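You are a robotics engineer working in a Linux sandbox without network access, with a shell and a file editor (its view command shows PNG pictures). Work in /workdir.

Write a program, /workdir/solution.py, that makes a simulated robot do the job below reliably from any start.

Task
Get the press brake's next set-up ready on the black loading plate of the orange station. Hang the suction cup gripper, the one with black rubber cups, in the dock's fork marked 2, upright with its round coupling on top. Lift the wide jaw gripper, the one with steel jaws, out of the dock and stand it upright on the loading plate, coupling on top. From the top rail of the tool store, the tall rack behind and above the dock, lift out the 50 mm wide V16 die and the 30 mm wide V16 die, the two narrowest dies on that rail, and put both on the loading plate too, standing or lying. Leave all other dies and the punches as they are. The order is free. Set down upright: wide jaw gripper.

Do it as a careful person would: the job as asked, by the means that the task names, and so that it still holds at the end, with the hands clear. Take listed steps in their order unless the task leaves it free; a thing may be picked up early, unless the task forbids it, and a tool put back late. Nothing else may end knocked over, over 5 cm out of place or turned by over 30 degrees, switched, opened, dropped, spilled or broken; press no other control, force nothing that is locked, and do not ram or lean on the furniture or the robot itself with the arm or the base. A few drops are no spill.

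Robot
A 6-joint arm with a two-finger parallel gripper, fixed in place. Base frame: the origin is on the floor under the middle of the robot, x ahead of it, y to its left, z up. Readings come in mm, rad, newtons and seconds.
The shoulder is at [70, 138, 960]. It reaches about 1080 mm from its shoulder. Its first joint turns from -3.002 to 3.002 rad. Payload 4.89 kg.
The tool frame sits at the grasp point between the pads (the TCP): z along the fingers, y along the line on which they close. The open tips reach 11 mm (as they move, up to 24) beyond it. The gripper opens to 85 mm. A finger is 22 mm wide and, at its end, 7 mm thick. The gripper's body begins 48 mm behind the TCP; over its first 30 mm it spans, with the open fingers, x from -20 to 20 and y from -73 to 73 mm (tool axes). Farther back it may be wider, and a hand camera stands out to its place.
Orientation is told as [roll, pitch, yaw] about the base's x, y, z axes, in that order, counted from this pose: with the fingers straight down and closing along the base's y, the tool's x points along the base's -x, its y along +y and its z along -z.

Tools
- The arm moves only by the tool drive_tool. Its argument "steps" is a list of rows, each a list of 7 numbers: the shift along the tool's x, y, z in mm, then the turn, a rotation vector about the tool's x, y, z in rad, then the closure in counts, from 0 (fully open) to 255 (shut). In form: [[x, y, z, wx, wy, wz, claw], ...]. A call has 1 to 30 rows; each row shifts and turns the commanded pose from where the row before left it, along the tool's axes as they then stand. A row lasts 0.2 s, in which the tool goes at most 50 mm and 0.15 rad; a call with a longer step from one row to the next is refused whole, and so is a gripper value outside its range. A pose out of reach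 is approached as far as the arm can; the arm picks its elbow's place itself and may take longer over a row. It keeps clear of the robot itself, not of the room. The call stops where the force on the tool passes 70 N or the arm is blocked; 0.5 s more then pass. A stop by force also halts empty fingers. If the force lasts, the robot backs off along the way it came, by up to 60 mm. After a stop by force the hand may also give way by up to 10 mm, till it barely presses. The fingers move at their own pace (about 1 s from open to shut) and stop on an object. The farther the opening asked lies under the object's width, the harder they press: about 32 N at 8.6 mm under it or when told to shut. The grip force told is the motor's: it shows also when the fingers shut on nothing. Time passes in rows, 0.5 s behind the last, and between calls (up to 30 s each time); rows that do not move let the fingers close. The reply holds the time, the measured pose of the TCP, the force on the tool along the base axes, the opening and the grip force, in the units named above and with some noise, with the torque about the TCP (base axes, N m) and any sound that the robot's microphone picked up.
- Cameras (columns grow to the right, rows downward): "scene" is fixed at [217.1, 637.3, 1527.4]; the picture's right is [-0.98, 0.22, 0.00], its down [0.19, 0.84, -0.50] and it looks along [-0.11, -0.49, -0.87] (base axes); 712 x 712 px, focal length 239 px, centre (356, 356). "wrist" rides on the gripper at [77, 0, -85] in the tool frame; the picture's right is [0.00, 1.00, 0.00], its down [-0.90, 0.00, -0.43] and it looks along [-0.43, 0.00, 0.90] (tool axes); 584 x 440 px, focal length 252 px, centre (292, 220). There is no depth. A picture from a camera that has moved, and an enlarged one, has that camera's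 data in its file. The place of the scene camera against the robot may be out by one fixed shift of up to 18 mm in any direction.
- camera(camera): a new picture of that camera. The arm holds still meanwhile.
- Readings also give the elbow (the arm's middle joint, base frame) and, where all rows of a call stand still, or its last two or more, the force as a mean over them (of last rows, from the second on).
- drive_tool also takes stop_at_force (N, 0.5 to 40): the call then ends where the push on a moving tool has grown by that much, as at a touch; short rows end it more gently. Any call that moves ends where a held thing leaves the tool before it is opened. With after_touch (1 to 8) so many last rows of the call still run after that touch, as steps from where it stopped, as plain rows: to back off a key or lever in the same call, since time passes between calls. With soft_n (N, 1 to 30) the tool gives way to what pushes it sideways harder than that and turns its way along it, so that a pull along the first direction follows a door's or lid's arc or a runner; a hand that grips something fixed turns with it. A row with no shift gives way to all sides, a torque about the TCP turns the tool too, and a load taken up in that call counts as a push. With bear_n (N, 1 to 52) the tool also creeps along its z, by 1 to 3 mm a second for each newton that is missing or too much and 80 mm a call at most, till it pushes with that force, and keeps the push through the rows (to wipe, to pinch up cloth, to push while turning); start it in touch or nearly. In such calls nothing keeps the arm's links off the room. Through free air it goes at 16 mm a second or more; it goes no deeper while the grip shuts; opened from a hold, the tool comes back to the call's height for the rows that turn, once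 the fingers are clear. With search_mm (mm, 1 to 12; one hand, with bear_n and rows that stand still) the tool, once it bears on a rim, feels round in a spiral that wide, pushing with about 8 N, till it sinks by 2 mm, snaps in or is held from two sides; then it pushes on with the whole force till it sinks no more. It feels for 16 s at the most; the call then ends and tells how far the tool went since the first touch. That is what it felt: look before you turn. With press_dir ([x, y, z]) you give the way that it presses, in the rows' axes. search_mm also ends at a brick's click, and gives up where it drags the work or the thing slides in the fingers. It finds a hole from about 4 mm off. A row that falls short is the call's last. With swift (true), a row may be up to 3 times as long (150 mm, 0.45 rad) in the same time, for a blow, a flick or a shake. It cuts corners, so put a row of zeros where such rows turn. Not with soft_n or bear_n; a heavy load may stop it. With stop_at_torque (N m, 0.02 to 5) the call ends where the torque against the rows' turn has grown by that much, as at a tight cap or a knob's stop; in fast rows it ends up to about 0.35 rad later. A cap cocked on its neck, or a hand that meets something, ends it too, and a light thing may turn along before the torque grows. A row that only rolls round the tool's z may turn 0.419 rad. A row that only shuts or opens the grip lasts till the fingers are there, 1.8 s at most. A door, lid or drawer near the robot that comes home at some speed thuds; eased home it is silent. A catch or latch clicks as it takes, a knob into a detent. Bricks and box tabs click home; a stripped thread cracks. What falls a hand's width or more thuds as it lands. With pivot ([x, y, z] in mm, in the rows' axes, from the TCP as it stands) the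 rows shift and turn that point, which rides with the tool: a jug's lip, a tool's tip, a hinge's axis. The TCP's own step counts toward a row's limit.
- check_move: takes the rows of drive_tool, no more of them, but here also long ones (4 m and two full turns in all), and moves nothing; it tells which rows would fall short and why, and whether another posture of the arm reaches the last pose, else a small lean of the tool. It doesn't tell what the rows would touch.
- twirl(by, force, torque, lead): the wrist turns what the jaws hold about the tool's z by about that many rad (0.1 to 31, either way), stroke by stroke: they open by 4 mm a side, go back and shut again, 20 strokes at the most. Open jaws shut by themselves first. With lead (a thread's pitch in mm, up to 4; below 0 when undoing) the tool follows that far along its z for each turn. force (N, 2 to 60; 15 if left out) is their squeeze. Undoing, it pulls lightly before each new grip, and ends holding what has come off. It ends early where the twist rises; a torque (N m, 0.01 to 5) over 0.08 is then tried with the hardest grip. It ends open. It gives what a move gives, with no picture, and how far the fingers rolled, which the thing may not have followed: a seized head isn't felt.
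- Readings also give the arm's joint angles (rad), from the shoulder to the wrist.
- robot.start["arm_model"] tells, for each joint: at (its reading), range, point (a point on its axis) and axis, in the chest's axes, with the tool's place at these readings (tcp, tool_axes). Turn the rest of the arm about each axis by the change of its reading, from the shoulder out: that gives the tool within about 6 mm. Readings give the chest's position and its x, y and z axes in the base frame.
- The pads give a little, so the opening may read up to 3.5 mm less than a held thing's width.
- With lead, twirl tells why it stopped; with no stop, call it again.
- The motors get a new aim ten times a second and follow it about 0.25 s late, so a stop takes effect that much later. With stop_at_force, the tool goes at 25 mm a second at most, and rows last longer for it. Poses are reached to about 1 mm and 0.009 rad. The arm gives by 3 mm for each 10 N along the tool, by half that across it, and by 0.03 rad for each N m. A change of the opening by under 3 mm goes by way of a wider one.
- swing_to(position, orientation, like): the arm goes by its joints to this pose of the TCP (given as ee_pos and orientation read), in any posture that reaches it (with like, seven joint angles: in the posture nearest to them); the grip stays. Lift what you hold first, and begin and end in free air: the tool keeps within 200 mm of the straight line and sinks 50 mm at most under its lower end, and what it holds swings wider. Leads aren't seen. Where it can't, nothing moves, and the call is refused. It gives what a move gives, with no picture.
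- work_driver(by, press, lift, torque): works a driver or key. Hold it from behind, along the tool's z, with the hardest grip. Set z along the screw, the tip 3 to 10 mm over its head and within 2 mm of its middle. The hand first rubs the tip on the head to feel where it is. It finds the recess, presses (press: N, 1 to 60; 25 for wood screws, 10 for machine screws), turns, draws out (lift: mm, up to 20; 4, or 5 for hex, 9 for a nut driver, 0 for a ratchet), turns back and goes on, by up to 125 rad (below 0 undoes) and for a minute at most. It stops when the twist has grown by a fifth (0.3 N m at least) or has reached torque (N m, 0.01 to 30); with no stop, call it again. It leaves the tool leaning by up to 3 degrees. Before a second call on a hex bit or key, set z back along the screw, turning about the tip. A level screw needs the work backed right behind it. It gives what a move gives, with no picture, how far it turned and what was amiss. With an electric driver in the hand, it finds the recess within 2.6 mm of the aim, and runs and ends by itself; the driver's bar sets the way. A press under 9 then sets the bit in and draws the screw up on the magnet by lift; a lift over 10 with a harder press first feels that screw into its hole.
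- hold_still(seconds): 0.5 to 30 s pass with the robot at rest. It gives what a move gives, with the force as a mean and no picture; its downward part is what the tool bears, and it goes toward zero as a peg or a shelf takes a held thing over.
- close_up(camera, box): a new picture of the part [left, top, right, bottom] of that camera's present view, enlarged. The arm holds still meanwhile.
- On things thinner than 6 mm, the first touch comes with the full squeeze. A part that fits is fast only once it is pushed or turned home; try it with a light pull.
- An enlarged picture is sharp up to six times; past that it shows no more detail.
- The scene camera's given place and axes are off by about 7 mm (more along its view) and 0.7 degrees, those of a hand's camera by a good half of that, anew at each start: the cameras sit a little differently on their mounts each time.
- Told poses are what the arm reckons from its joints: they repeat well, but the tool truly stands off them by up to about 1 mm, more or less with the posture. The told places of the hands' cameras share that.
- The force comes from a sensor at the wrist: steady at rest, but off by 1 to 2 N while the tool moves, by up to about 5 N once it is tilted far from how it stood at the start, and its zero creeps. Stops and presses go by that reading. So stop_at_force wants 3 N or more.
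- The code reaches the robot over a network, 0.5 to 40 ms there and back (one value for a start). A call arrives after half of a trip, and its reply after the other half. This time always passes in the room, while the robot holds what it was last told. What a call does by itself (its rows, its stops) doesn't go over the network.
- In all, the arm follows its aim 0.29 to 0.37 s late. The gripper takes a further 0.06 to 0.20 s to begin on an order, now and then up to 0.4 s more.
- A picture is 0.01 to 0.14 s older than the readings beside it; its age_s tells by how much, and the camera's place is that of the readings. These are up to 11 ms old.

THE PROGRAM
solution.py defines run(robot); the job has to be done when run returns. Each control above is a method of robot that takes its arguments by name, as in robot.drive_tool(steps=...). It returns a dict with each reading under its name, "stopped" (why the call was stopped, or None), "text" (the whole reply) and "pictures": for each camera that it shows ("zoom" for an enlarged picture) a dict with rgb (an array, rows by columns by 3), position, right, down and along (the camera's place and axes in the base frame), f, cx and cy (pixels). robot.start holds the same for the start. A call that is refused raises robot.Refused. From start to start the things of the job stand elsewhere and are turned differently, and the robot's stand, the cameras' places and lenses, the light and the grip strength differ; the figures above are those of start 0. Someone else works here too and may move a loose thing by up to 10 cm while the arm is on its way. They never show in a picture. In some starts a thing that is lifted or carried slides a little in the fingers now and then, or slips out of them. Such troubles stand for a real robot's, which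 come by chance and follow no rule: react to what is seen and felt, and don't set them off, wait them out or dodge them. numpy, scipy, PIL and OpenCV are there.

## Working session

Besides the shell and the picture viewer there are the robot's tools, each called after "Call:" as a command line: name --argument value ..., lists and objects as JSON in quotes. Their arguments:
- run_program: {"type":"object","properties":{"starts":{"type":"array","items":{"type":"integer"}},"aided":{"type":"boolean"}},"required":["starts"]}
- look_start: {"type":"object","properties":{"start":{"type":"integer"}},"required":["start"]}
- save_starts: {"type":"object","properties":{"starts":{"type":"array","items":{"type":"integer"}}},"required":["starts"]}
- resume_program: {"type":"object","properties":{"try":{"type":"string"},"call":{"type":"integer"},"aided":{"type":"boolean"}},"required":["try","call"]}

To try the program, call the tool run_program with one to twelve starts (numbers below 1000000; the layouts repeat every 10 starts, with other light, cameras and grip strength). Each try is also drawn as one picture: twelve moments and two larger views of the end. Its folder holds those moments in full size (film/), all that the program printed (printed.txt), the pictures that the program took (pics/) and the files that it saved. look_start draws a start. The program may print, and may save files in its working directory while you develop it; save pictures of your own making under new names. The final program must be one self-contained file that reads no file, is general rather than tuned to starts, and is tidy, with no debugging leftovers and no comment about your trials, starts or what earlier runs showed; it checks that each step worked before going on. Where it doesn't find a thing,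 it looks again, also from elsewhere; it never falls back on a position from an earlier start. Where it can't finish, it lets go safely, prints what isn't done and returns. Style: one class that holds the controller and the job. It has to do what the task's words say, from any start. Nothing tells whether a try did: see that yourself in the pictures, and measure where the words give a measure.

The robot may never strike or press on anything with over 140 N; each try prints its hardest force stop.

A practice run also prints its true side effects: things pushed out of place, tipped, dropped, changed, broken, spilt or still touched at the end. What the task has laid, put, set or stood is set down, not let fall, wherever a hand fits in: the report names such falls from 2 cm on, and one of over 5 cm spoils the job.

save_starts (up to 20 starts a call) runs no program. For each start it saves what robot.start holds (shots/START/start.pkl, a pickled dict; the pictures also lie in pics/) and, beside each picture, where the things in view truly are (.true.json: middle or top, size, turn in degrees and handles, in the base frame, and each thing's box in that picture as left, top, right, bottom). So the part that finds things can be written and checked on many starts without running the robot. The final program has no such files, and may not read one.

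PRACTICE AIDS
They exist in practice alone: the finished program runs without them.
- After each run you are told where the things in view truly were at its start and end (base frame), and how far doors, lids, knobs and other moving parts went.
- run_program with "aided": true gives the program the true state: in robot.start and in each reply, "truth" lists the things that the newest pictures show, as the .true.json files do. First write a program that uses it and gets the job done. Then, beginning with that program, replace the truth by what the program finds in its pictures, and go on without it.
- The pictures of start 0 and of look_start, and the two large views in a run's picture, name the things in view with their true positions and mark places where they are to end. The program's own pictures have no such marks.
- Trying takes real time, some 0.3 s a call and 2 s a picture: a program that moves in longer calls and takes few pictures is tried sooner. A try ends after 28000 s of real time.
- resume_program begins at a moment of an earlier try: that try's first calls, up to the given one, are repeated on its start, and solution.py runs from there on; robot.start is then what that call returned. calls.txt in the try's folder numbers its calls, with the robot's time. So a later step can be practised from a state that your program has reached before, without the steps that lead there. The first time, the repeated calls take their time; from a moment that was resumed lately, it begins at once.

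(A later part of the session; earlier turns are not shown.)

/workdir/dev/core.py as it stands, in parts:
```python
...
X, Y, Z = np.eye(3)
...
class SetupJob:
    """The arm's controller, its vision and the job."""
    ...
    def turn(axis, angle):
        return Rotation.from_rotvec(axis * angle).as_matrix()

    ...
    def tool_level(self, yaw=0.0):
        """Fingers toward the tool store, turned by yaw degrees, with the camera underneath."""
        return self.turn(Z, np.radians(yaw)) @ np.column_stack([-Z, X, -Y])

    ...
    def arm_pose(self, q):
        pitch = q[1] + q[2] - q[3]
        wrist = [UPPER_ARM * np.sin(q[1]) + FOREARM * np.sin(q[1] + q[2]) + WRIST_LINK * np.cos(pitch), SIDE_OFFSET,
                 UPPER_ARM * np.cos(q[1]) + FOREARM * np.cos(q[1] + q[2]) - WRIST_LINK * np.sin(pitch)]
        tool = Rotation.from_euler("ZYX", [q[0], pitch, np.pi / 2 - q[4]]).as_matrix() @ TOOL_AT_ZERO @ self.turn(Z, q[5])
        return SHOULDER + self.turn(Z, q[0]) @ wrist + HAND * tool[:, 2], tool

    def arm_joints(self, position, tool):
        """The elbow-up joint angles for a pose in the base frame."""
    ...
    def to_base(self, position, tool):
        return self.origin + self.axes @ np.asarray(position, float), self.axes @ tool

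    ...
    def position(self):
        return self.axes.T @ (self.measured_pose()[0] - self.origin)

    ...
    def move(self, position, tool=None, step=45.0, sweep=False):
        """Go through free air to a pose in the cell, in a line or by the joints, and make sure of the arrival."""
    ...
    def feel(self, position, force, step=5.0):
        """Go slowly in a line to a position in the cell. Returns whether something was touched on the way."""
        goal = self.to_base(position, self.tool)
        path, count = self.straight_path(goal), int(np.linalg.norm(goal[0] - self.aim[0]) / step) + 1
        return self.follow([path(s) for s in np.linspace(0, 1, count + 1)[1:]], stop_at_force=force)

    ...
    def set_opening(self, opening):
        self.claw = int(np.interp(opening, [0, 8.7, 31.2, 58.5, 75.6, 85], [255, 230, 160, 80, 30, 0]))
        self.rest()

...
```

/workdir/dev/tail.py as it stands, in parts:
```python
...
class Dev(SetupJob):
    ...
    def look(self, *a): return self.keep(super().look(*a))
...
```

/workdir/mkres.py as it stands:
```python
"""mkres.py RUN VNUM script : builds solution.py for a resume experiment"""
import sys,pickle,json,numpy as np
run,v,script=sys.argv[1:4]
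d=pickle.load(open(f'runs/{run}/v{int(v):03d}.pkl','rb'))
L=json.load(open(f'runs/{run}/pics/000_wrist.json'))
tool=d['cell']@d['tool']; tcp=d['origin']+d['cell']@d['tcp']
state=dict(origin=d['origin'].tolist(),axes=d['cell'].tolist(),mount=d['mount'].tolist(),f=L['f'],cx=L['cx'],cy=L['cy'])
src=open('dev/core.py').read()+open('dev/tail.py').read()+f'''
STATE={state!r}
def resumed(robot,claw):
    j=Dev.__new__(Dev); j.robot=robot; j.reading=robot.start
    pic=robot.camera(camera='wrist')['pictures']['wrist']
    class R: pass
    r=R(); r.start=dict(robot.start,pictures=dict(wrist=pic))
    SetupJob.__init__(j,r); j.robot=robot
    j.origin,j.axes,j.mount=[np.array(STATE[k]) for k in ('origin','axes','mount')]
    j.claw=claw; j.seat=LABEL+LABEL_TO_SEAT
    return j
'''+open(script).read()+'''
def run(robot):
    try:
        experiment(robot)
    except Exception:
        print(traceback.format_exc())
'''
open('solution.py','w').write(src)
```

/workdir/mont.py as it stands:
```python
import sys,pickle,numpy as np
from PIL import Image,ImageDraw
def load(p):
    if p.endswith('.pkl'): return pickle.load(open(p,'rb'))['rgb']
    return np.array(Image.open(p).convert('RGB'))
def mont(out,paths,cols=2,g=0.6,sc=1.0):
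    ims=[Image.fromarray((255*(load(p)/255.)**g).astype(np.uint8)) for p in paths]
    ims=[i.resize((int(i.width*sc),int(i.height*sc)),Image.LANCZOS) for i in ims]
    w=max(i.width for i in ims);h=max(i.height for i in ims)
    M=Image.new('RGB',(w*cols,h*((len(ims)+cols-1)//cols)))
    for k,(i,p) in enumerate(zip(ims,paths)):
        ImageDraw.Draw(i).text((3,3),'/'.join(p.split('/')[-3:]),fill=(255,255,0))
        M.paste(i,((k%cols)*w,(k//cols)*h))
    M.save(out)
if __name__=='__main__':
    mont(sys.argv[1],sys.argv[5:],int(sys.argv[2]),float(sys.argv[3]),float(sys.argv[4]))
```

Call:
resume_program --try "018_start30" --call 106 --aided true

```text
start 30: the program ran to its end; ended at 233 s after 17 calls; force stops 0; side effects: top die is still touched; picture: runs/021_start30/film.png
truly, at the start (base frame, mm): suction cup gripper middle [244.0, 607.0, 867.0], turned -162.0 degrees; second gripper fork top [443.0, -98.0, 668.0], turned -135.0 degrees; wide jaw gripper middle [549.0, 9.0, 735.0], turned -135.0 degrees; black loading plate top [170.0, 608.0, 800.0], turned -135.0 degrees; vee-sixteen die middle [654.0, -379.0, 1415.0], turned -135.0 degrees; vee-sixteen die middle [611.0, -421.0, 1415.0], turned -135.0 degrees
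truly, at the end (base frame, mm): suction cup gripper middle [443.0, -96.0, 735.0], turned 135.0 degrees; second gripper fork top [443.0, -98.0, 668.0], turned -135.0 degrees; wide jaw gripper middle [549.0, 9.0, 735.0], turned -135.0 degrees; black loading plate top [170.0, 608.0, 800.0], turned -135.0 degrees; vee-sixteen die middle [631.0, -401.0, 1435.0], turned -135.0 degrees; vee-sixteen die middle [226.0, 625.0, 814.0], turned 45.0 degrees; vee-sixteen die middle [709.0, -324.0, 1415.0], turned -135.0 degrees; gooseneck punch middle [499.0, -518.0, 1415.0], turned -135.0 degrees; vee-sixteen die middle [781.0, -251.0, 1415.0], turned -135.0 degrees; gooseneck punch middle [427.0, -590.0, 1415.0], turned -135.0 degrees; vee-twenty die middle [630.0, -403.0, 1151.0], turned -135.0 degrees; vee-twenty die middle [612.0, -421.0, 1151.0], turned -135.0 degrees; vee-twenty die middle [654.0, -378.0, 1151.0], turned -135.0 degrees; vee-twenty die middle [590.0, -442.0, 1151.0], turned -135.0 degrees; vee-twenty die middle [573.0, -460.0, 1151.0], turned -135.0 degrees; vee-twenty die middle [557.0, -476.0, 1151.0], turned -135.0 degrees
 220.6 feel/experiment/run                        [ -388.1 -1033.6  1415.6] e [ 0.4  0.7 -1.4] F [3.7 0.1 0.5] T [ 0.14  0.07 -0.53] w 59.1 0.0  
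 222.2 rest/set_opening/experiment                [ -388.  -1033.5  1415.7] e [ 0.5  0.8 -1.3] F [ 5.9 -0.5  1.3] T [ 0.03  0.2  -0.45] w 49.9 24.0  
  pic 1 wrist 252
   HELD vee-sixteen die [50.0, 28.0, 160.0] in tool [2.1 0.3 8.1] yaw -135.0 tilt 0 {'foot_top_z': [1335.0, 1495.0]}
 223.2 feel/experiment/run                        [ -387.8 -1033.6  1419.4] e [ 0.2 -0.1 -5.6] F [  2.7   2.5 -17.1] T [ 0.28  0.1  -0.33] w 49.9 24.2  
 224.6 rest/experiment/run                        [ -387.6 -1033.   1421.4] e [ 0.4  0.5 -3.6] F [  3.3   2.  -15.7] T [ 0.33  0.14 -0.52] w 49.9 23.9  
 226.2 feel/experiment/run                        [ -387.6 -1033.2  1427.9] e [ 0.4  0.3 -4.1] F [  3.5   2.5 -15.5] T [ 0.46  0.06 -0.52] w 49.9 23.7  
  pic 2 wrist 252
   HELD vee-sixteen die [50.0, 28.0, 160.0] in tool [3.2 0.6 7.7] yaw -135.0 tilt 0 {'foot_top_z': [1345.0, 1506.0]}
 227.8 feel/experiment/run                        [ -387.4 -1033.1  1429.7] e [0. 0. 0.] F [  2.5   1.7 -15. ] T [ 0.38  0.14 -0.4 ] w 49.9 24.0 stopped in row 5: the force on the tool changed by as much a 
  pic 3 wrist 252
   HELD vee-sixteen die [50.0, 28.0, 160.0] in tool [4.  0.5 7.9] yaw -135.0 tilt 0 {'foot_top_z': [1347.0, 1507.0]}
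 229.2 feel/experiment/run                        [ -388.  -1032.9  1429. ] e [0. 0. 0.] F [  3.4   2.5 -15.8] T [ 0.48  0.07 -0.35] w 49.9 23.8 stopped in row 4: the force on the tool changed by as much a 
  pic 4 wrist 252
   HELD vee-sixteen die [50.0, 28.0, 160.0] in tool [5.3 0.3 7.4] yaw -135.0 tilt 1 {'foot_top_z': [1345.0, 1506.0]}
 231.7 feel/experiment/run                        [ -387.8 -1032.3  1441. ] e [0. 0. 0.] F [ 3.5  0.9 -4.7] T [ 0.14  0.25 -0.35] w 49.9 24.0 stopped in row 9: the force on the tool changed by as much a 
  pic 5 wrist 252
   HELD vee-sixteen die [50.0, 28.0, 160.0] in tool [7.4 0.1 7.9] yaw -135.0 tilt 5 {'foot_top_z': [1354.0, 1516.0]}
 233.0 feel/experiment/run                        [ -387.7 -1032.8  1441.1] e [0. 0. 0.] F [ 3.7  0.9 -3.3] T [ 0.05  0.08 -0.45] w 49.9 23.5 stopped in row 4: the force on the tool changed by as much a 
  pic 6 wrist 252
   HELD vee-sixteen die [50.0, 28.0, 160.0] in tool [7.5 0.  7.5] yaw -135.0 tilt 5 {'foot_top_z': [1354.0, 1516.0]}
  pic 7 scene 342
```

```bash
cd /workdir; cat > dev/x1.py <<'EOF'
def experiment(robot):
    j=resumed(robot,79)
    p=j.position
    for depth in (0,4,9,16):
        j.set_opening(59)
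        j.move([p[0],-1030.3-depth,1440],step=10)
        j.set_opening(0)
        for f in (10,10,10,10):
            j.feel([p[0],-1030.3-depth,j.position[2]-12],f+25,step=2)
            if j.position[2]<1412: break
    j.set_opening(59)
EOF
python3 mkres.py 018_start30 20 dev/x1.py
```

```text
(no output)
```

Call:
resume_program --try "018_start30" --call 106

```text
start 30: the program ran to its end; ended at 263 s after 30 calls; force stops 0; side effects: none; picture: runs/022_start30/film.png
truly, at the start (base frame, mm): suction cup gripper middle [244.0, 607.0, 867.0], turned -162.0 degrees; second gripper fork top [443.0, -98.0, 668.0], turned -135.0 degrees; wide jaw gripper middle [549.0, 9.0, 735.0], turned -135.0 degrees; black loading plate top [170.0, 608.0, 800.0], turned -135.0 degrees; vee-sixteen die middle [654.0, -379.0, 1415.0], turned -135.0 degrees; vee-sixteen die middle [611.0, -421.0, 1415.0], turned -135.0 degrees
truly, at the end (base frame, mm): suction cup gripper middle [443.0, -96.0, 735.0], turned 135.0 degrees; second gripper fork top [443.0, -98.0, 668.0], turned -135.0 degrees; wide jaw gripper middle [549.0, 9.0, 735.0], turned -135.0 degrees; black loading plate top [170.0, 608.0, 800.0], turned -135.0 degrees; vee-sixteen die middle [631.0, -401.0, 1415.0], turned -135.0 degrees; vee-sixteen die middle [226.0, 625.0, 814.0], turned 45.0 degrees; vee-sixteen die middle [709.0, -324.0, 1415.0], turned -135.0 degrees; gooseneck punch middle [499.0, -518.0, 1415.0], turned -135.0 degrees; vee-sixteen die middle [781.0, -251.0, 1415.0], turned -135.0 degrees; vee-twenty die middle [630.0, -403.0, 1151.0], turned -135.0 degrees; vee-twenty die middle [612.0, -421.0, 1151.0], turned -135.0 degrees; vee-twenty die middle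 [654.0, -378.0, 1151.0], turned -135.0 degrees; gooseneck punch middle [427.0, -590.0, 1415.0], turned -135.0 degrees; vee-twenty die middle [590.0, -442.0, 1151.0], turned -135.0 degrees; vee-twenty die middle [573.0, -460.0, 1151.0], turned -135.0 degrees; vee-twenty die middle [557.0, -476.0, 1151.0], turned -135.0 degrees
 238.8 feel/experiment/run                        [ -388.4 -1032.5  1427.7] e [0.1 1.8 9. ] F [ 4.1 -2.6 19.1] T [-0.23  0.09 -0.47] w 49.9 23.9  
 239.8 feel/experiment/run                        [ -388.5 -1032.4  1424. ] e [0.  1.9 8.3] F [ 3.5 -2.3 18.9] T [-0.28  0.11 -0.39] w 49.9 23.8  
 241.7 rest/set_opening/experiment                [ -388.4 -1032.4  1424.1] e [0.1 1.9 8.4] F [2.9 1.1 0.1] T [ 0.11  0.05 -0.4 ] w 58.9 0.0  
 243.7 move/experiment                            [ -389.  -1039.3  1440.1] e [-0.5  0.   0.1] F [3.4 0.1 0.1] T [ 0.08  0.05 -0.49] w 58.9 0.2  
 245.3 rest/set_opening/experiment                [ -388.5 -1039.2  1440.1] e [0.  0.1 0.1] F [ 3.6 -0.8  1. ] T [ 0.01  0.17 -0.53] w 49.9 23.9  
 247.1 feel/experiment/run                        [ -388.4 -1038.   1436.6] e [0.1 1.3 8.5] F [ 4.1 -3.5 18.6] T [-0.2   0.11 -0.39] w 49.9 23.5  
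 248.1 feel/experiment/run                        [ -388.6 -1037.4  1433.5] e [-0.   1.9  8.9] F [ 3.9 -2.2 19.9] T [-0.08  0.12 -0.4 ] w 49.9 24.0  
 249.2 feel/experiment/run                        [ -388.4 -1037.4  1429.6] e [0.2 1.9 8.1] F [ 5.  -1.6 19.3] T [-0.11  0.1  -0.58] w 49.9 23.6  
 250.2 feel/experiment/run                        [ -388.3 -1037.7  1426. ] e [0.2 1.6 8.4] F [ 4.  -3.4 18.7] T [-0.18  0.11 -0.36] w 49.9 24.2  
 252.0 rest/set_opening/experiment                [ -388.3 -1037.7  1426. ] e [0.2 1.6 8.4] F [ 3.  -0.1  0.7] T [ 0.17  0.07 -0.42] w 59.6 0.1  
 254.0 move/experiment                            [ -389.1 -1046.4  1439.9] e [-0.6 -0.1 -0.1] F [3.7 0.1 0. ] T [ 0.06  0.08 -0.52] w 59.6 0.0  
 255.6 rest/set_opening/experiment                [ -388.6 -1046.5  1439.9] e [-0.1 -0.2 -0.1] F [3.5 1.1 0.2] T [ 0.21  0.06 -0.61] w 49.7 23.4  
 257.7 feel/experiment/run                        [ -388.5 -1045.6  1436.8] e [0.  0.7 8.9] F [ 3.9 -5.  19.1] T [ 0.    0.11 -0.45] w 49.7 23.7  
 258.7 feel/experiment/run                        [ -388.5 -1045.2  1434.1] e [0.1 1.1 9.3] F [ 4.1 -4.3 18.5] T [-0.09  0.11 -0.52] w 49.7 23.5  
 259.7 feel/experiment/run                        [ -388.6 -1044.8  1430.4] e [-0.1  1.5  8.3] F [ 3.9 -4.  18.5] T [-0.09  0.09 -0.46] w 49.7 23.7  
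 260.7 feel/experiment/run                        [ -388.7 -1044.6  1427.7] e [-0.1  1.7  9.3] F [ 4.  -2.8 18.8] T [-0.08  0.12 -0.49] w 49.7 24.2  
 262.6 rest/set_opening/experiment                [ -388.6 -1044.5  1427.8] e [-0.1  1.8  9.4] F [2.6 0.5 0.2] T [ 0.11  0.06 -0.37] w 59.1 0.1
```

```bash
cd /workdir; cut -c1-7,50-200 runs/022_start30/printed.txt | head -14
```

```text
 219.3  [-388.5 -990.8 1420.2] e [0.1 0.1 0. ] F [3.3 0.9 0.5] T [ 0.15  0.06 -0.47] w 59.1 0.0  
 221.8  [ -388.4 -1030.1  1439.4] e [ 0.1  0.2 -0.6] F [3.7 1.  0.8] T [ 0.18  0.07 -0.51] w 59.1 0.0  
 223.4  [ -387.9 -1030.   1439.5] e [ 0.6  0.3 -0.5] F [5.7 0.1 0.3] T [ 0.04  0.05 -0.42] w 49.9 24.0  
 225.4  [ -388.  -1029.7  1434.8] e [0.5 0.6 7.3] F [ 4.5 -4.4 17. ] T [-0.11  0.11 -0.47] w 49.9 23.5  
 226.7  [ -388.1 -1028.9  1431. ] e [0.5 1.4 8.2] F [ 4.4 -4.3 19.1] T [-0.16  0.09 -0.5 ] w 49.9 23.3  
 227.7  [ -388.1 -1028.3  1427.5] e [0.4 2.  8.5] F [ 4.9 -3.2 19.4] T [-0.23  0.11 -0.49] w 49.9 23.8  
 228.7  [ -388.3 -1028.5  1423.8] e [0.2 1.8 8.3] F [ 4.1 -2.7 19.7] T [-0.12  0.09 -0.35] w 49.9 23.3  
 230.7  [ -388.3 -1028.4  1423.8] e [0.3 1.9 8.3] F [ 2.9 -0.1  0.6] T [ 0.16  0.06 -0.37] w 58.9 0.1  
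 232.7  [ -388.7 -1033.9  1439.2] e [-0.2  0.4 -0.8] F [ 2.8  0.3 -0.1] T [ 0.06  0.08 -0.38] w 58.9 0.1  
 234.4  [ -388.4 -1034.   1439.2] e [ 0.2  0.3 -0.8] F [ 3.5  0.8 -0.6] T [-0.01  0.01 -0.39] w 49.9 23.7  
 236.4  [ -388.4 -1033.   1435. ] e [0.2 1.3 7.8] F [ 4.  -3.8 19.1] T [-0.21  0.09 -0.41] w 49.9 23.6  
 237.6  [ -388.4 -1032.8  1430.7] e [0.1 1.5 7.7] F [ 3.8 -3.4 17.2] T [-0.32  0.14 -0.6 ] w 49.9 23.7  
 238.8  [ -388.4 -1032.5  1427.7] e [0.1 1.8 9. ] F [ 4.1 -2.6 19.1] T [-0.23  0.09 -0.47] w 49.9 23.9  
 239.8  [ -388.5 -1032.4  1424. ] e [0.  1.9 8.3] F [ 3.5 -2.3 18.9] T [-0.28  0.11 -0.39] w 49.9 23.8  
```

```bash
cd /workdir; cat > dev/x1.py <<'EOF'
def experiment(robot):
    j=resumed(robot,0)
    p=j.position
    j.move(p+[0,0,9],step=5)
    j.set_opening(0)
    for k in range(5):
        j.feel(j.position-[0,0,8+2*k],40,step=1)
    j.set_opening(85)
    j.move(p+[0,0,40],step=10)
EOF
python3 mkres.py 018_start31 9 dev/x1.py
```

```text
(no output)
```

Call:
resume_program --try "018_start31" --call 24

```text
start 31: the program ran to its end; ended at 68 s after 10 calls; force stops 0; side effects: none; picture: runs/023_start31/film.png
truly, at the start (base frame, mm): suction cup gripper middle [621.0, 264.0, 867.0], turned 177.0 degrees; second gripper fork top [244.0, -382.0, 668.0], turned 180.0 degrees; wide jaw gripper middle [395.0, -382.0, 735.0], turned 180.0 degrees; black loading plate top [550.0, 310.0, 800.0], turned 180.0 degrees; thickness feeler arm middle [642.0, 416.0, 808.0], turned to -0.0 degrees (shut 0.0, open 40.0)
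truly, at the end (base frame, mm): suction cup gripper middle [621.0, 264.0, 867.0], turned 177.0 degrees; second gripper fork top [244.0, -382.0, 668.0], turned 180.0 degrees; wide jaw gripper middle [395.0, -382.0, 735.0], turned 180.0 degrees; black loading plate top [550.0, 310.0, 800.0], turned 180.0 degrees; thickness feeler arm middle [642.0, 416.0, 808.0], turned to -0.0 degrees (shut 0.0, open 40.0)
truly, parts that move: thickness feeler arm turns from 0 (shut) to 40 (open) degrees: -0 at the start, -0 to -0 on the way, -0 at the end; tool lift slides from 0 (shut) to 420 (open) mm: -0 at the start, -0 to -0 on the way, -0 at the end
  52.1 move/experiment                            [ 71.4 -48.3 925.2] e [-0.1 -0.6 -0.9] F [-0.2 -0.1 -0.7] T [ 0.01 -0.04  0.  ] w 85.2 0.2  
  53.9 rest/set_opening/experiment                [ 71.8 -48.7 925.7] e [ 0.3 -1.  -0.4] F [ 0.4 -0.4 -0.5] T [ 0.04  0.01 -0.01] w 67.7 33.8  
  56.4 feel/experiment/run                        [ 71.8 -48.7 925.6] e [0.  0.  7.9] F [-4.1  1.5 16.6] T [0.08 0.11 0.  ] w 68.0 34.9  
  57.7 feel/experiment/run                        [ 71.8 -48.8 925.4] e [-0.  -0.1  9.8] F [-5.4  1.3 20.8] T [0.07 0.08 0.01] w 67.7 34.4  
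  59.0 feel/experiment/run                        [ 71.8 -48.8 923.9] e [ 0.   0.  10.5] F [-5.6  1.2 22.3] T [0.1  0.12 0.08] w 67.7 34.4  
  60.6 feel/experiment/run                        [ 72.2 -48.4 920.6] e [ 0.4  0.4 10.7] F [-6.2  1.1 22.7] T [0.07 0.11 0.11] w 67.7 33.9  
  62.5 feel/experiment/run                        [ 72.2 -47.9 915.1] e [ 0.   0.5 10.5] F [-5.4  0.6 22.1] T [0.17 0.14 0.13] w 67.7 33.9  
  65.1 rest/set_opening/experiment                [ 72.2 -47.8 915.1] e [ 0.   0.6 10.5] F [ 0.5 -0.5 -0.2] T [0.06 0.07 0.02] w 84.8 0.1  
  67.8 move/experiment                            [ 72.  -48.9 956.9] e [ 0.5 -1.2 -0.2] F [ 0.3 -0.  -0.5] T [-0.01  0.04  0.  ] w 84.8 0.1
```

```bash
cd /workdir; tail -44 runs/018_start35/printed.txt | cut -c1-330 | grep -v "File\|~~~\|\^^"; echo; tail -36 runs/018_start32/printed.txt | cut -c1-150 | head -12;  tail -36 runs/018_start37/printed.txt | cut -c1-150 | head -12
```

```text
  60.3 move/hang_suction_gripper                  [-305.6 -597.4  920.4] e [0.6 1.1 0.4] F [ 0.1  0.2 -8.4] w 66.3  
  62.5 move/hang_suction_gripper                  [-306.2 -597.6  810.1] e [-0.   0.9  0.1] F [-0.1 -0.1 -8.3] w 66.3  
  pic 10 wrist 521
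    coupling 0.7 [-304.7  -597.11  814.1 ]
    held offset [1.5 0.5 4. ]
  64.5 move/hang_suction_gripper                  [-307.5 -613.   792.5] e [0.2 1.  0.5] F [-0.4  0.1 -8.1] w 66.3  
  68.0 feel/hang_suction_gripper/run              [-307.5 -675.   792. ] e [0.1 8.  0. ] F [-0.7 -0.  -8.2] w 66.3  
  68.9 feel/set_down/hang_suction_gripper         [-307.3 -675.1  790.1] e [0.3 7.9 0.1] F [-0.2 -0.2 -8.5] w 66.3  
  71.5 feel/set_down/hang_suction_gripper         [-307.5 -675.3  785. ] e [0. 0. 0.] F [-0.1 -0.  -8.3] w 66.3 stopped in row 10: the force on the tool changed by as much as was asked; the commanded pose now lies on the row's line, as far along as the tool got 
    set down [ 0.12  7.7  -1.  ]
  73.4 rest/set_opening/hang_suction_gripper      [-307.5 -675.5  785.1] e [ 0.  -0.1  0.1] F [-0.4  0.4  0.1] w 75.7  
  74.5 move/rise                                  [-307.4 -675.2  791.8] e [  0.1   0.3 -58.2] F [-0.5  0.2 -0.3] w 75.7  
  75.4 move/rise                                  [-307.4 -675.2  791.8] e [  0.1   0.3 -58.2] F [-0.4  0.5 -0.2] w 75.7  
  76.3 move/rise                                  [-307.4 -675.2  791.8] e [  0.1   0.3 -58.2] F [-0.1  0.4 -0.2] w 75.7  
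Traceback (most recent call last):
RuntimeError: the arm fell short of a pose

clock: 76.3
ee_pos: [19.2, -534.6, 792.1]
orientation: [0.002, -0.003, -0.787]
contact_force: [0.2, 0.4, -0.2]
wrist_torque: [-0.04, 0.02, -0.01]
gripper_width: 75.7
grip_force: 0.1
joint angles: [-1.902, 0.438, 0.0, 2.049, 2.487, 1.566, -1.115]
elbow: [7.9, -173.0, 1344.9]
out of reach, approached as far as the arm can: row 1 (row 1: the arm would meet the robot's body; short by 7.0 mm and 0.0 rad)
joints allow a turn about the tool's z of: [4.014, -1.92]
chest position: [0.1, 0.0, 959.8]
chest axes: [[1.0, 0.0, 0.0], [0.0, 1.0, 0.0], [0.0, 0.0, 1.0]]

 316.3 feel/set_down/shift_in_fork                [-156.2 -682.5  796.7] e [-0.9 -1.  -3.6] F [ 1.2  0.3 -9.4] w 68.1  
 318.3 feel/set_down/shift_in_fork                [-155.9 -682.9  796.4] e [0. 0. 0.] F [1.6 2.1 0. ] w 68.1 stopped in row 8: the force on the tool c
    set down [-0.6  -1.38  0.09]
 319.8 rest/set_opening/shift_in_fork             [-155.9 -682.9  796.4] e [0. 0. 0.] F [ 0.9  1.1 -0.2] w 77.7  
 321.6 move/rise                                  [-156.6 -682.6  850. ] e [-0.7  0.3 -0. ] F [ 0.7  1.4 -0.4] w 77.7  
 323.6 rest/set_opening/grip_coupling             [-156.6 -682.6  849.9] e [-0.7  0.3 -0.1] F [ 0.7  1.5 -0.5] w 75.5  
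 325.3 move/grip_coupling                         [-155.6 -681.2  850. ] e [-0.3  0.3 -0. ] F [ 0.6  1.3 -0.3] w 75.5  
  pic 29 wrist 808
    coupling 0.82 [-155.81 -683.06  790.  ]
 327.0 move/grip_coupling                         [-156.  -681.8  824.9] e [-0.2  1.2 -0.1] F [0.9 0.7 0.2] w 75.5  
 329.6 feel/grip_coupling/fetch_wide_jaw_gripper  [-156.  -681.6  786.2] e [0. 0. 0.] F [ 1.1  2.3 -0.7] w 75.5 stopped in row 9: the force on the too
 330.9 rest/set_opening/grip_coupling             [-156.  -681.6  786.2] e [0. 0. 0.] F [ 1.1  1.9 -1.2] w 75.5  
 388.4 feel/set_down/shift_in_fork                [-155.3 -681.9  800.4] e [ 0.2 -0.3  0.1] F [  0.3  -0.7 -10.7] w 68.1  
 390.5 feel/set_down/shift_in_fork                [-155.  -681.7  796.3] e [0. 0. 0.] F [ 0.3 -0.  -9.2] w 68.1 stopped in row 8: the force on the too
    set down [ 0.5  -0.14 -0.02]
 391.9 rest/set_opening/shift_in_fork             [-155.5 -681.3  796. ] e [-0.4  0.4 -0.3] F [ 0.2 -0.9  0.1] w 76.4  
 393.7 move/rise                                  [-155.6 -680.8  850.1] e [-0.1  0.6  0.1] F [ 0.1 -0.5 -0.2] w 76.4  
 394.9 rest/set_opening/grip_coupling             [-155.6 -680.8  850. ] e [-0.1  0.6 -0. ] F [ 0.1 -0.7 -0.3] w 76.4  
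 396.5 move/grip_coupling                         [-155.6 -680.8  850. ] e [-0.1  0.9 -0. ] F [ 0.4 -0.6 -0.1] w 76.4  
  pic 29 wrist 808
    coupling 0.83 [-155.03 -682.11  790.  ]
 398.1 move/grip_coupling                         [-155.7 -681.2  825.1] e [-0.6  0.9  0.1] F [ 0.4 -0.8  0.4] w 76.4  
 400.8 feel/grip_coupling/fetch_wide_jaw_gripper  [-155.4 -681.   785.2] e [0. 0. 0.] F [ 0.1 -0.4  0.6] w 76.4 stopped in row 9: the force on the too
 402.0 rest/set_opening/grip_coupling             [-155.4 -681.5  785.3] e [-0.  -0.6  0.1] F [0.9 2.  1. ] w 76.4  
```

View /workdir/runs/018_start35/film.png

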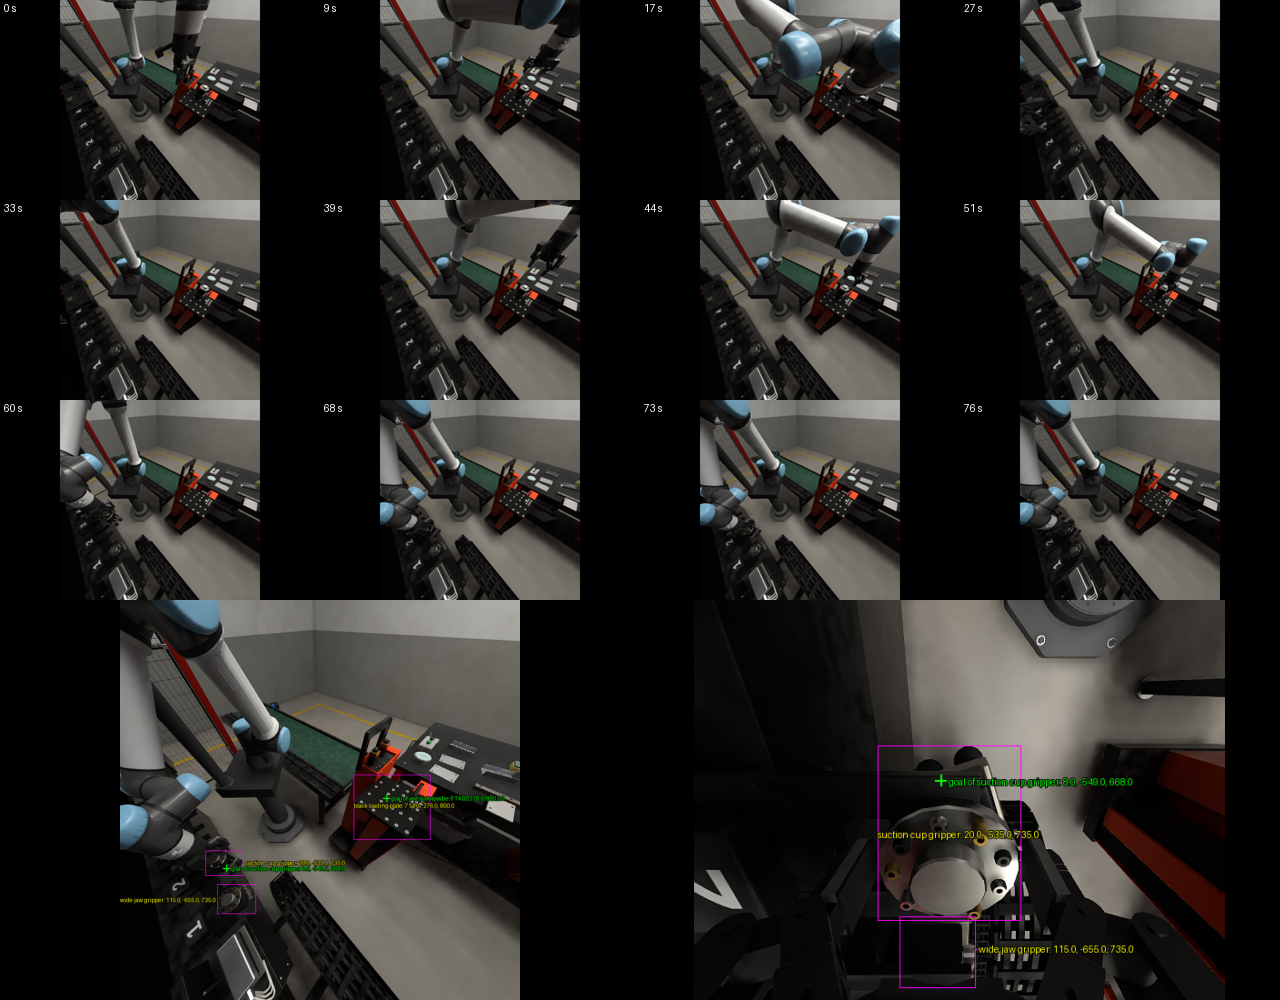

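```bash
cd /workdir; python3 mont.py v/a.png 2 0.55 1.0 shots/5/pics/000_scene.png shots/15/pics/000_scene.png; ls shots/5/pics; cat > dev/x1.py <<'EOF'
import re
def rows_of(path):
    return [[*map(float, a[1].T @ (b[0] - a[0])), *map(float, Rotation.from_matrix(a[1].T @ b[1]).as_rotvec()), 0] for a, b in zip(path, path[1:])]
def run(robot):
    j=SetupJob(robot)
    q0=j.arm_joints(*j.aim); print(q0)
    out=[]
    for q2 in (-0.6,-0.3,-0.1,0.1,0.3,0.5,0.7,0.9,1.2):
        line=[]
        for q23 in (0.9,1.5,2.0,2.5):
            q3=q23-q2
            if not 0.3<q3<2.6: line.append('   -  '); continue
            pitch=0 if q23>1.8 else -np.pi/2
            qa=np.array([-1.0,q2,q3,q23-pitch,np.pi/2,0])
            path=[j.aim]+[j.arm_pose(q0+(qa-q0)*s) for s in np.linspace(0,1,7)[1:]]
            q1s=np.linspace(-1.15,-2.53,24)
            path+=[j.arm_pose(np.append(a,qa[1:])) for a in q1s]
            try:
                t=robot.check_move(steps=rows_of(path))['text']
            except robot.Refused as e:
                t='refused '+str(e)
            m=re.findall(r'row (\d+)',t)
            if q2==0.3 and q23==2.5: print(t)
            line.append('%6.2f'%(q1s[int(m[0])-7]) if m and int(m[0])>6 else (' free ' if 'every' in t else 'early '+t[:50]))
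        print('q2 %.1f'%q2,*line)
EOF
cat dev/core.py dev/x1.py > solution.py
```

```text
000_scene.json
000_scene.png
000_scene.true.json
000_wrist.json
000_wrist.png
000_wrist.true.json
```

View /workdir/v/a.png

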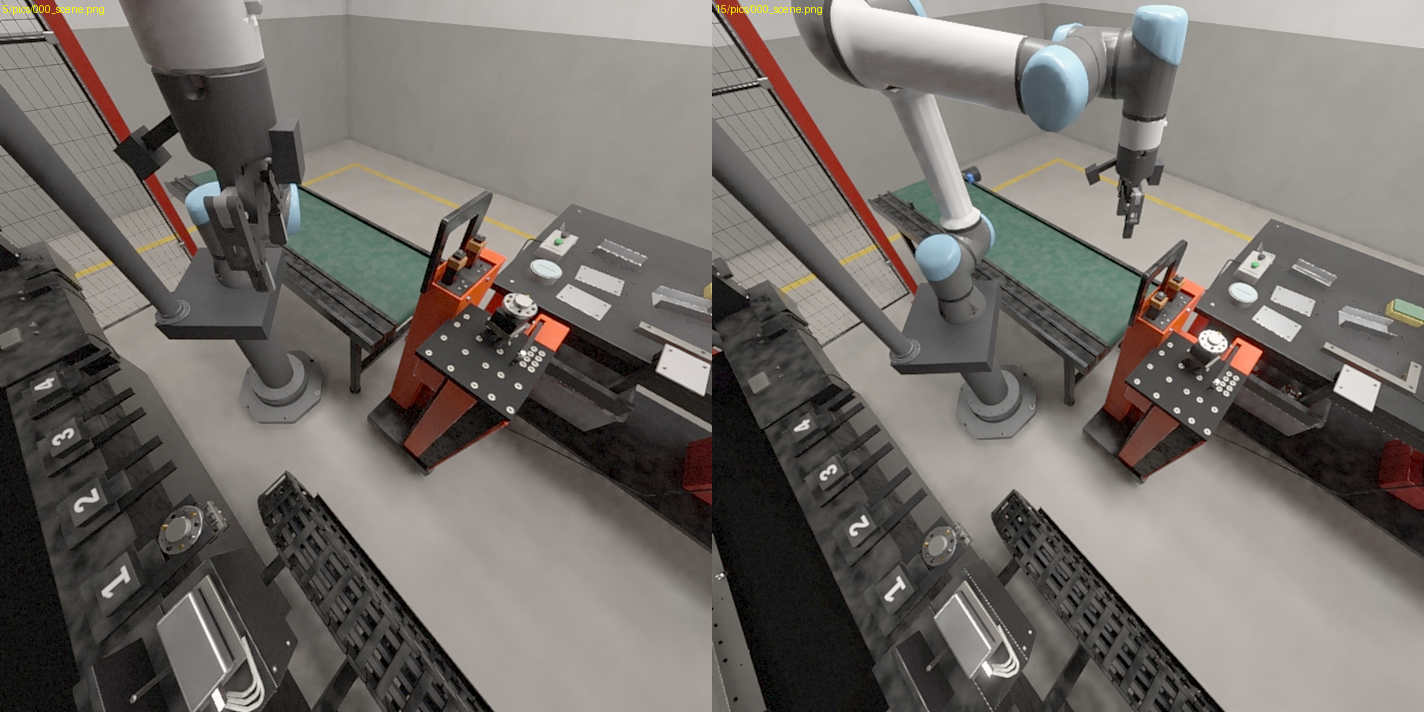

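Call:
run_program --starts '[5]' --aided true

```text
start 5: the program ran to its end; ended at 0 s after 29 calls; force stops 0; side effects: none; picture: runs/024_start5/film.png
truly, at the start (base frame, mm): suction cup gripper middle [766.0, -258.0, 867.0], turned 123.0 degrees; second gripper fork top [8.0, -549.0, 668.0], turned 135.0 degrees; wide jaw gripper middle [115.0, -655.0, 735.0], turned 135.0 degrees; black loading plate top [714.0, -276.0, 800.0], turned 135.0 degrees
truly, at the end (base frame, mm): suction cup gripper middle [766.0, -258.0, 867.0], turned 123.0 degrees; second gripper fork top [8.0, -549.0, 668.0], turned 135.0 degrees; wide jaw gripper middle [115.0, -655.0, 735.0], turned 135.0 degrees; black loading plate top [714.0, -276.0, 800.0], turned 135.0 degrees
[-1.28912199 -0.1405197   1.76643473  1.62673756  1.57519217 -1.2921278 ]
q2 -0.6  -1.75  -2.05    -      -  
q2 -0.3  -1.39  -1.87  -1.93    -  
q2 -0.1  -1.51  -2.05  -1.93    -  
q2 0.1  -1.69  -2.05  -2.05  -1.93
would fall short: row 21, 22, 23, 24, 25, 26, 27, 28, 29, 30 (row 21: the arm would meet the robot's body; short by 22.0 mm and 0.052 rad; no clear posture reaches the last pose from here; it does with the tool turned by [-0.262, 0.052, 0.0] rad about the base axes)
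q2 0.3  -1.81  -1.93  -1.93  -1.99
q2 0.5  -1.99  -1.99  -1.99  -1.99
q2 0.7    -    -2.05  -2.05  -2.05
q2 0.9    -    free   free   free 
q2 1.2    -    free   free   free
```

```bash
cd /workdir; python3 - <<'EOF'
import pickle,numpy as np,json
s=pickle.load(open('shots/5/start.pkl','rb'))
print(json.dumps(s['arm_model'],default=lambda a:np.asarray(a).tolist())[:1500])
for i in range(10):
    s=pickle.load(open(f'shots/{i}/start.pkl','rb')); print(i,s['pictures']['scene']['position'],s['ee_pos'],s['joint angles'])
EOF
cat > dev/x1.py <<'EOF'
import re
def rows_of(path):
    return [[*map(float, a[1].T @ (b[0] - a[0])), *map(float, Rotation.from_matrix(a[1].T @ b[1]).as_rotvec()), 0] for a, b in zip(path, path[1:])]
def run(robot):
    j=SetupJob(robot); j.origin=np.array([714.,-276,0]); j.axes=j.turn(Z,np.radians(-45))
    for x in (-416,-355):
      for z in (1420,1475):
        for pitch in (-30,0,20,40,60):
            tool=j.turn(X,np.radians(pitch))@j.tool_level()
            t=robot.check_move(steps=rows_of([j.aim,j.to_base([x,-1036,z],tool)]))['text']
            print(x,z,pitch,t.replace('would fall short: row 1 (row 1: ','').replace('reaches the last pose','')[:170])
EOF
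cat dev/core.py dev/x1.py > solution.py
```

```text
{"at": [-1.28997, -0.14067, 0.0, 1.76627, 1.6263, 1.57481, -1.29381], "range": [[-2.96706, 2.96706], [-1.65806, 1.95477], [0.0, 0.0], [0.03491, 2.86234], [-1.15192, 4.76475], [-2.96706, 2.96706], [-3.05433, 3.05433]], "point": [[60.0, 0.0, 0.0], [192.6, 38.3, 0.0], [192.6, 38.3, 0.0], [50.2, 59.2, 420.8], [158.7, -316.9, 399.3], [280.7, -281.7, 399.3], [308.1, -377.9, 299.4]], "axis": [[0.0, 0.0, 1.0], [0.9608, 0.2772, 0.0], [0.0, 0.0, 0.0], [0.9608, 0.2772, 0.0], [-0.9608, -0.2772, 0.0], [-0.2772, 0.9608, -0.0007], [-0.0036, -0.0018, -1.0]], "slides": [false, false, false, false, false, false, false], "tcp": [307.6, -378.2, 157.4], "tool_axes": [[-1.0, -0.0039, 0.0036], [-0.0039, 1.0, -0.0018], [-0.0036, -0.0018, -1.0]]}
0 [ 217.1  637.3 1527.4] [510.2, 102.8, 1229.6] [-0.07, -0.094, 0.0, 1.438, 1.344, 1.571, -0.07]
1 [ 404.5  483.2 1304.5] [554.4, 80.5, 1071.7] [-0.108, -0.007, 0.0, 1.759, 1.754, 1.571, -0.108]
2 [ 411.   635.  1465.7] [304.3, -410.8, 1027.8] [-1.318, -0.038, 0.0, 1.906, 1.868, 1.571, -1.319]
3 [  59.1  493.1 1526.9] [511.1, 119.4, 1229.5] [-0.033, -0.082, 0.0, 1.426, 1.344, 1.571, -0.031]
4 [  57.7  644.5 1459.7] [345.6, 514.3, 1055.4] [0.834, 0.211, 0.0, 1.56, 1.772, 1.571, 0.833]
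5 [ 400.2 -635.5 1302.2] [307.8, -378.1, 1117.3] [-1.29, -0.141, 0.0, 1.766, 1.627, 1.574, -1.293]
6 [  67.8 -482.9 1381.8] [495.7, 20.1, 1229.6] [-0.267, -0.155, 0.0, 1.491, 1.335, 1.571, -0.267]
7 [  69.7 -486.3 1379.5] [507.1, 72.8, 1229.7] [-0.138, -0.115, 0.0, 1.456, 1.342, 1.571, -0.14]
8 [ 393.6  638.2 1528. ] [508.7, 187.5, 1229.9] [0.117, -0.035, 0.0, 1.382, 1.347, 1.571, 0.117]
9 [ 216.7  637.3 1527.9] [506.2, 206.0, 1229.2] [0.157, -0.023, 0.0, 1.372, 1.349, 1.573, 0.157]
```

Call:
run_program --starts '[5]' --aided true

```text
start 5: the program ran to its end; ended at 0 s after 20 calls; force stops 0; side effects: none; picture: runs/025_start5/film.png
truly, at the start (base frame, mm): suction cup gripper middle [766.0, -258.0, 867.0], turned 123.0 degrees; second gripper fork top [8.0, -549.0, 668.0], turned 135.0 degrees; wide jaw gripper middle [115.0, -655.0, 735.0], turned 135.0 degrees; black loading plate top [714.0, -276.0, 800.0], turned 135.0 degrees
truly, at the end (base frame, mm): suction cup gripper middle [766.0, -258.0, 867.0], turned 123.0 degrees; second gripper fork top [8.0, -549.0, 668.0], turned 135.0 degrees; wide jaw gripper middle [115.0, -655.0, 735.0], turned 135.0 degrees; black loading plate top [714.0, -276.0, 800.0], turned 135.0 degrees
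 would meet the robot's body; short by 510.0 mm and 1.658 rad; no clear posture  from here; it does with the tool turned by [0.122, 0.122, -0.489] rad about the ba
-416 1420 40 the arm would meet the robot's body; short by 476.0 mm and 1.501 rad; another posture of the arm )
-416 1420 60 the arm would meet the robot's body; short by 447.0 mm and 1.396 rad; no clear posture  from here)
-416 1475 -30 the arm would meet the robot's body; short by 560.0 mm and 1.955 rad; another posture of the arm )
-416 1475 0 the arm would meet the robot's body; short by 537.0 mm and 1.763 rad; no clear posture  from here; it does with the tool turned by [-0.262, 0.262, -0.367] rad about the b
-416 1475 20 the arm would meet the robot's body; short by 525.0 mm and 1.658 rad; no clear posture  from here; it does with the tool turned by [0.07, 0.07, -0.244] rad about the base
-416 1475 40 the arm would meet the robot's body; short by 474.0 mm and 1.466 rad; another posture of the arm )
-416 1475 60 the arm would meet the robot's body; short by 499.0 mm and 1.501 rad; no clear posture  from here)
-355 1420 -30 the arm would meet the robot's body; short by 517.0 mm and 1.902 rad; another posture of the arm )
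-355 1420 0 the arm would meet the robot's body; short by 491.0 mm and 1.693 rad; no clear posture  from here; it does with the tool turned by [0.0, 0.0, -0.262] rad about the base a
-355 1420 20 the arm would meet the robot's body; short by 459.0 mm and 1.518 rad; no clear posture  from here; it does with the tool turned by [-0.175, 0.349, -0.349] rad about the b
-355 1420 40 the arm would meet the robot's body; short by 334.0 mm and 1.065 rad; no clear posture  from here; it does with the tool turned by [-0.087, 0.436, -0.279] rad about the b
-355 1420 60 the arm would meet the robot's body; short by 408.0 mm and 1.292 rad; no clear posture  from here)
-355 1475 -30 the arm would meet the robot's body; short by 534.0 mm and 1.902 rad; another posture of the arm )
-355 1475 0 the arm would meet the robot's body; short by 506.0 mm and 1.693 rad; no clear posture  from here; it does with the tool turned by [0.0, 0.0, -0.262] rad about the base a
-355 1475 20 the arm would meet the robot's body; short by 473.0 mm and 1.518 rad; no clear posture  from here)
-355 1475 40 the arm would meet the robot's body; short by 425.0 mm and 1.326 rad; no clear posture  from here)
-355 1475 60 the arm would meet the robot's body; short by 466.0 mm and 1.431 rad; no clear posture  from here)
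```

```bash
cd /workdir; python3 mont.py v/a.png 3 0.55 0.75 shots/2/pics/000_scene.png shots/6/pics/000_scene.png shots/7/pics/000_scene.png shots/1/pics/000_scene.png shots/3/pics/000_scene.png shots/25/pics/000_scene.png; head -4 runs/025_start5/printed.txt
```

```text
-416 1420 -30 the arm would meet the robot's body; short by 543.0 mm and 1.955 rad; no clear posture  from here; it does with the tool turned by [-0.087, -0.087, -0.227] rad about the 
-416 1420 0 the arm would meet the robot's body; short by 521.0 mm and 1.763 rad; no clear posture  from here; it does with the tool turned by [0.0, 0.0, -0.524] rad about the base a
-416 1420 20 the arm would meet the robot's body; short by 510.0 mm and 1.658 rad; no clear posture  from here; it does with the tool turned by [0.122, 0.122, -0.489] rad about the ba
-416 1420 40 the arm would meet the robot's body; short by 476.0 mm and 1.501 rad; another posture of the arm )
```

View /workdir/v/a.png

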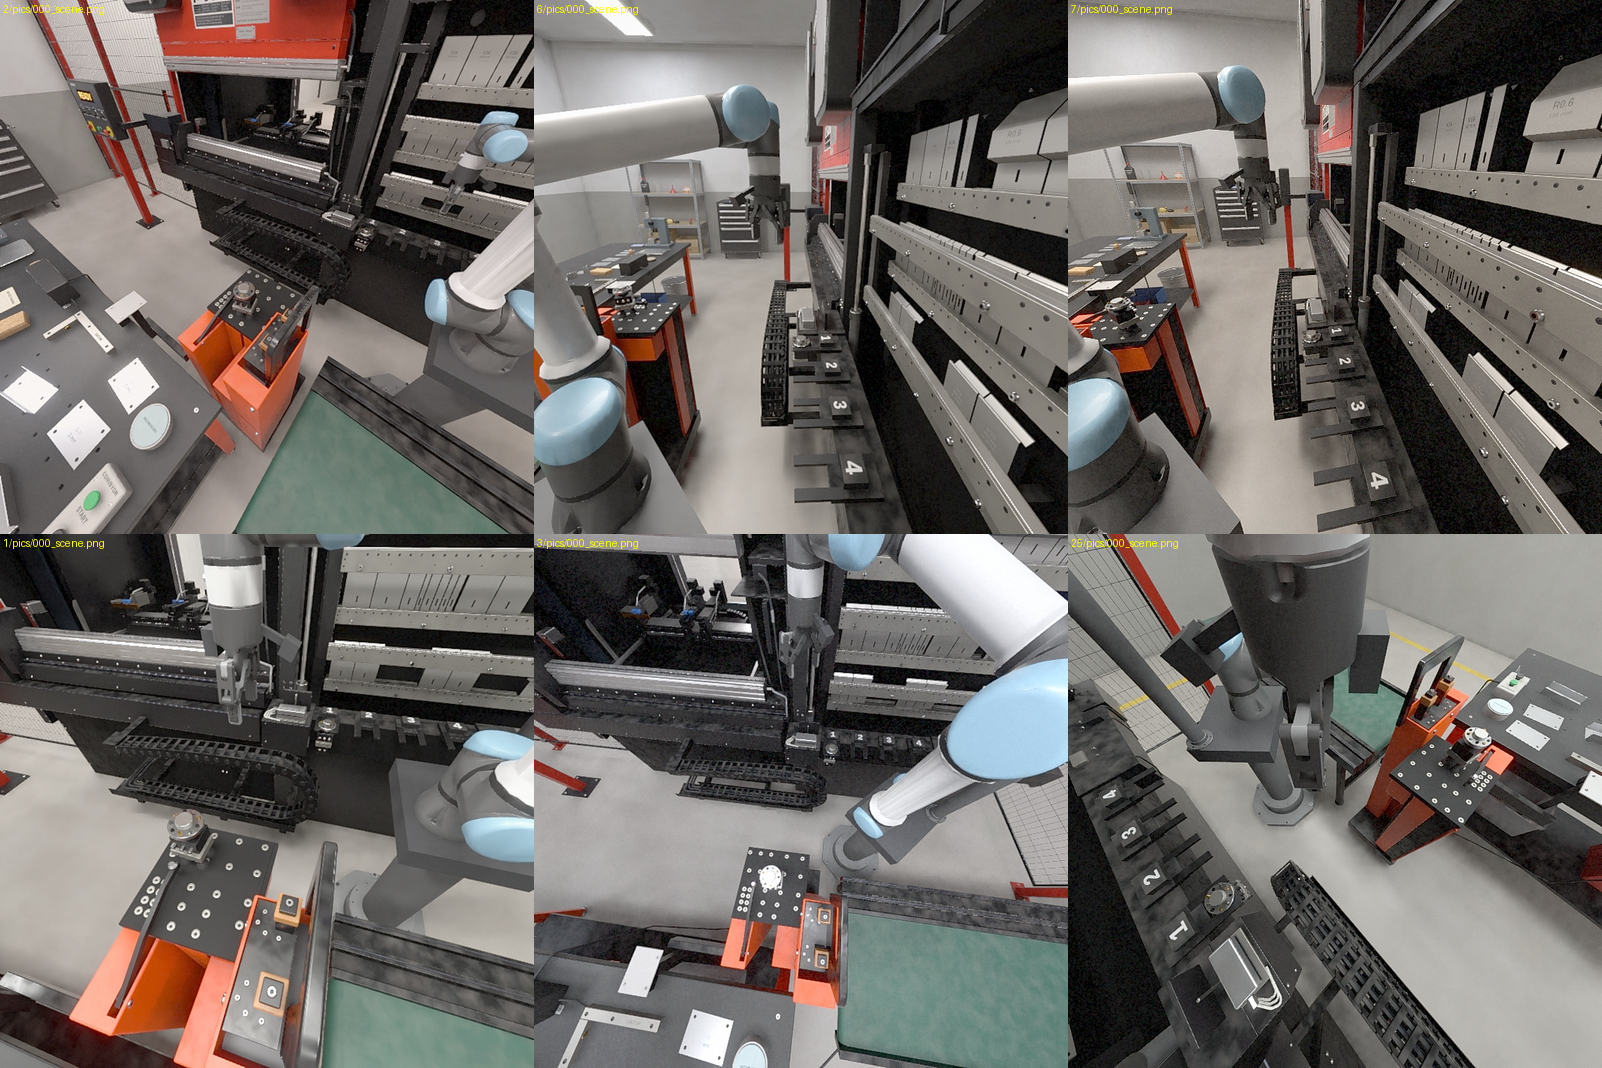

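```bash
cd /workdir; cat > dev/x1.py <<'EOF'
def run(robot):
    j=Dev(robot)
    for p,z in (((330,-330,1300),(-0.95,0.2,-0.2)),((330,-330,1450),(-0.95,0.2,0.0)),((130,-480,1350),(-0.7,0.7,-0.15))):
        z=np.array(z)/np.linalg.norm(z); x=-Z-z*(-Z@z); x/=np.linalg.norm(x)
        tool=np.column_stack([x,np.cross(z,x),z])
        try:
            j.move(np.array(p,float),tool,sweep=False); print(j.reading['joint angles'])
        except Exception as e: print(e, j.reading['text'][-300:])
        j.look()
EOF
cat dev/core.py dev/tail.py dev/x1.py > solution.py
```

```text
(no output)
```

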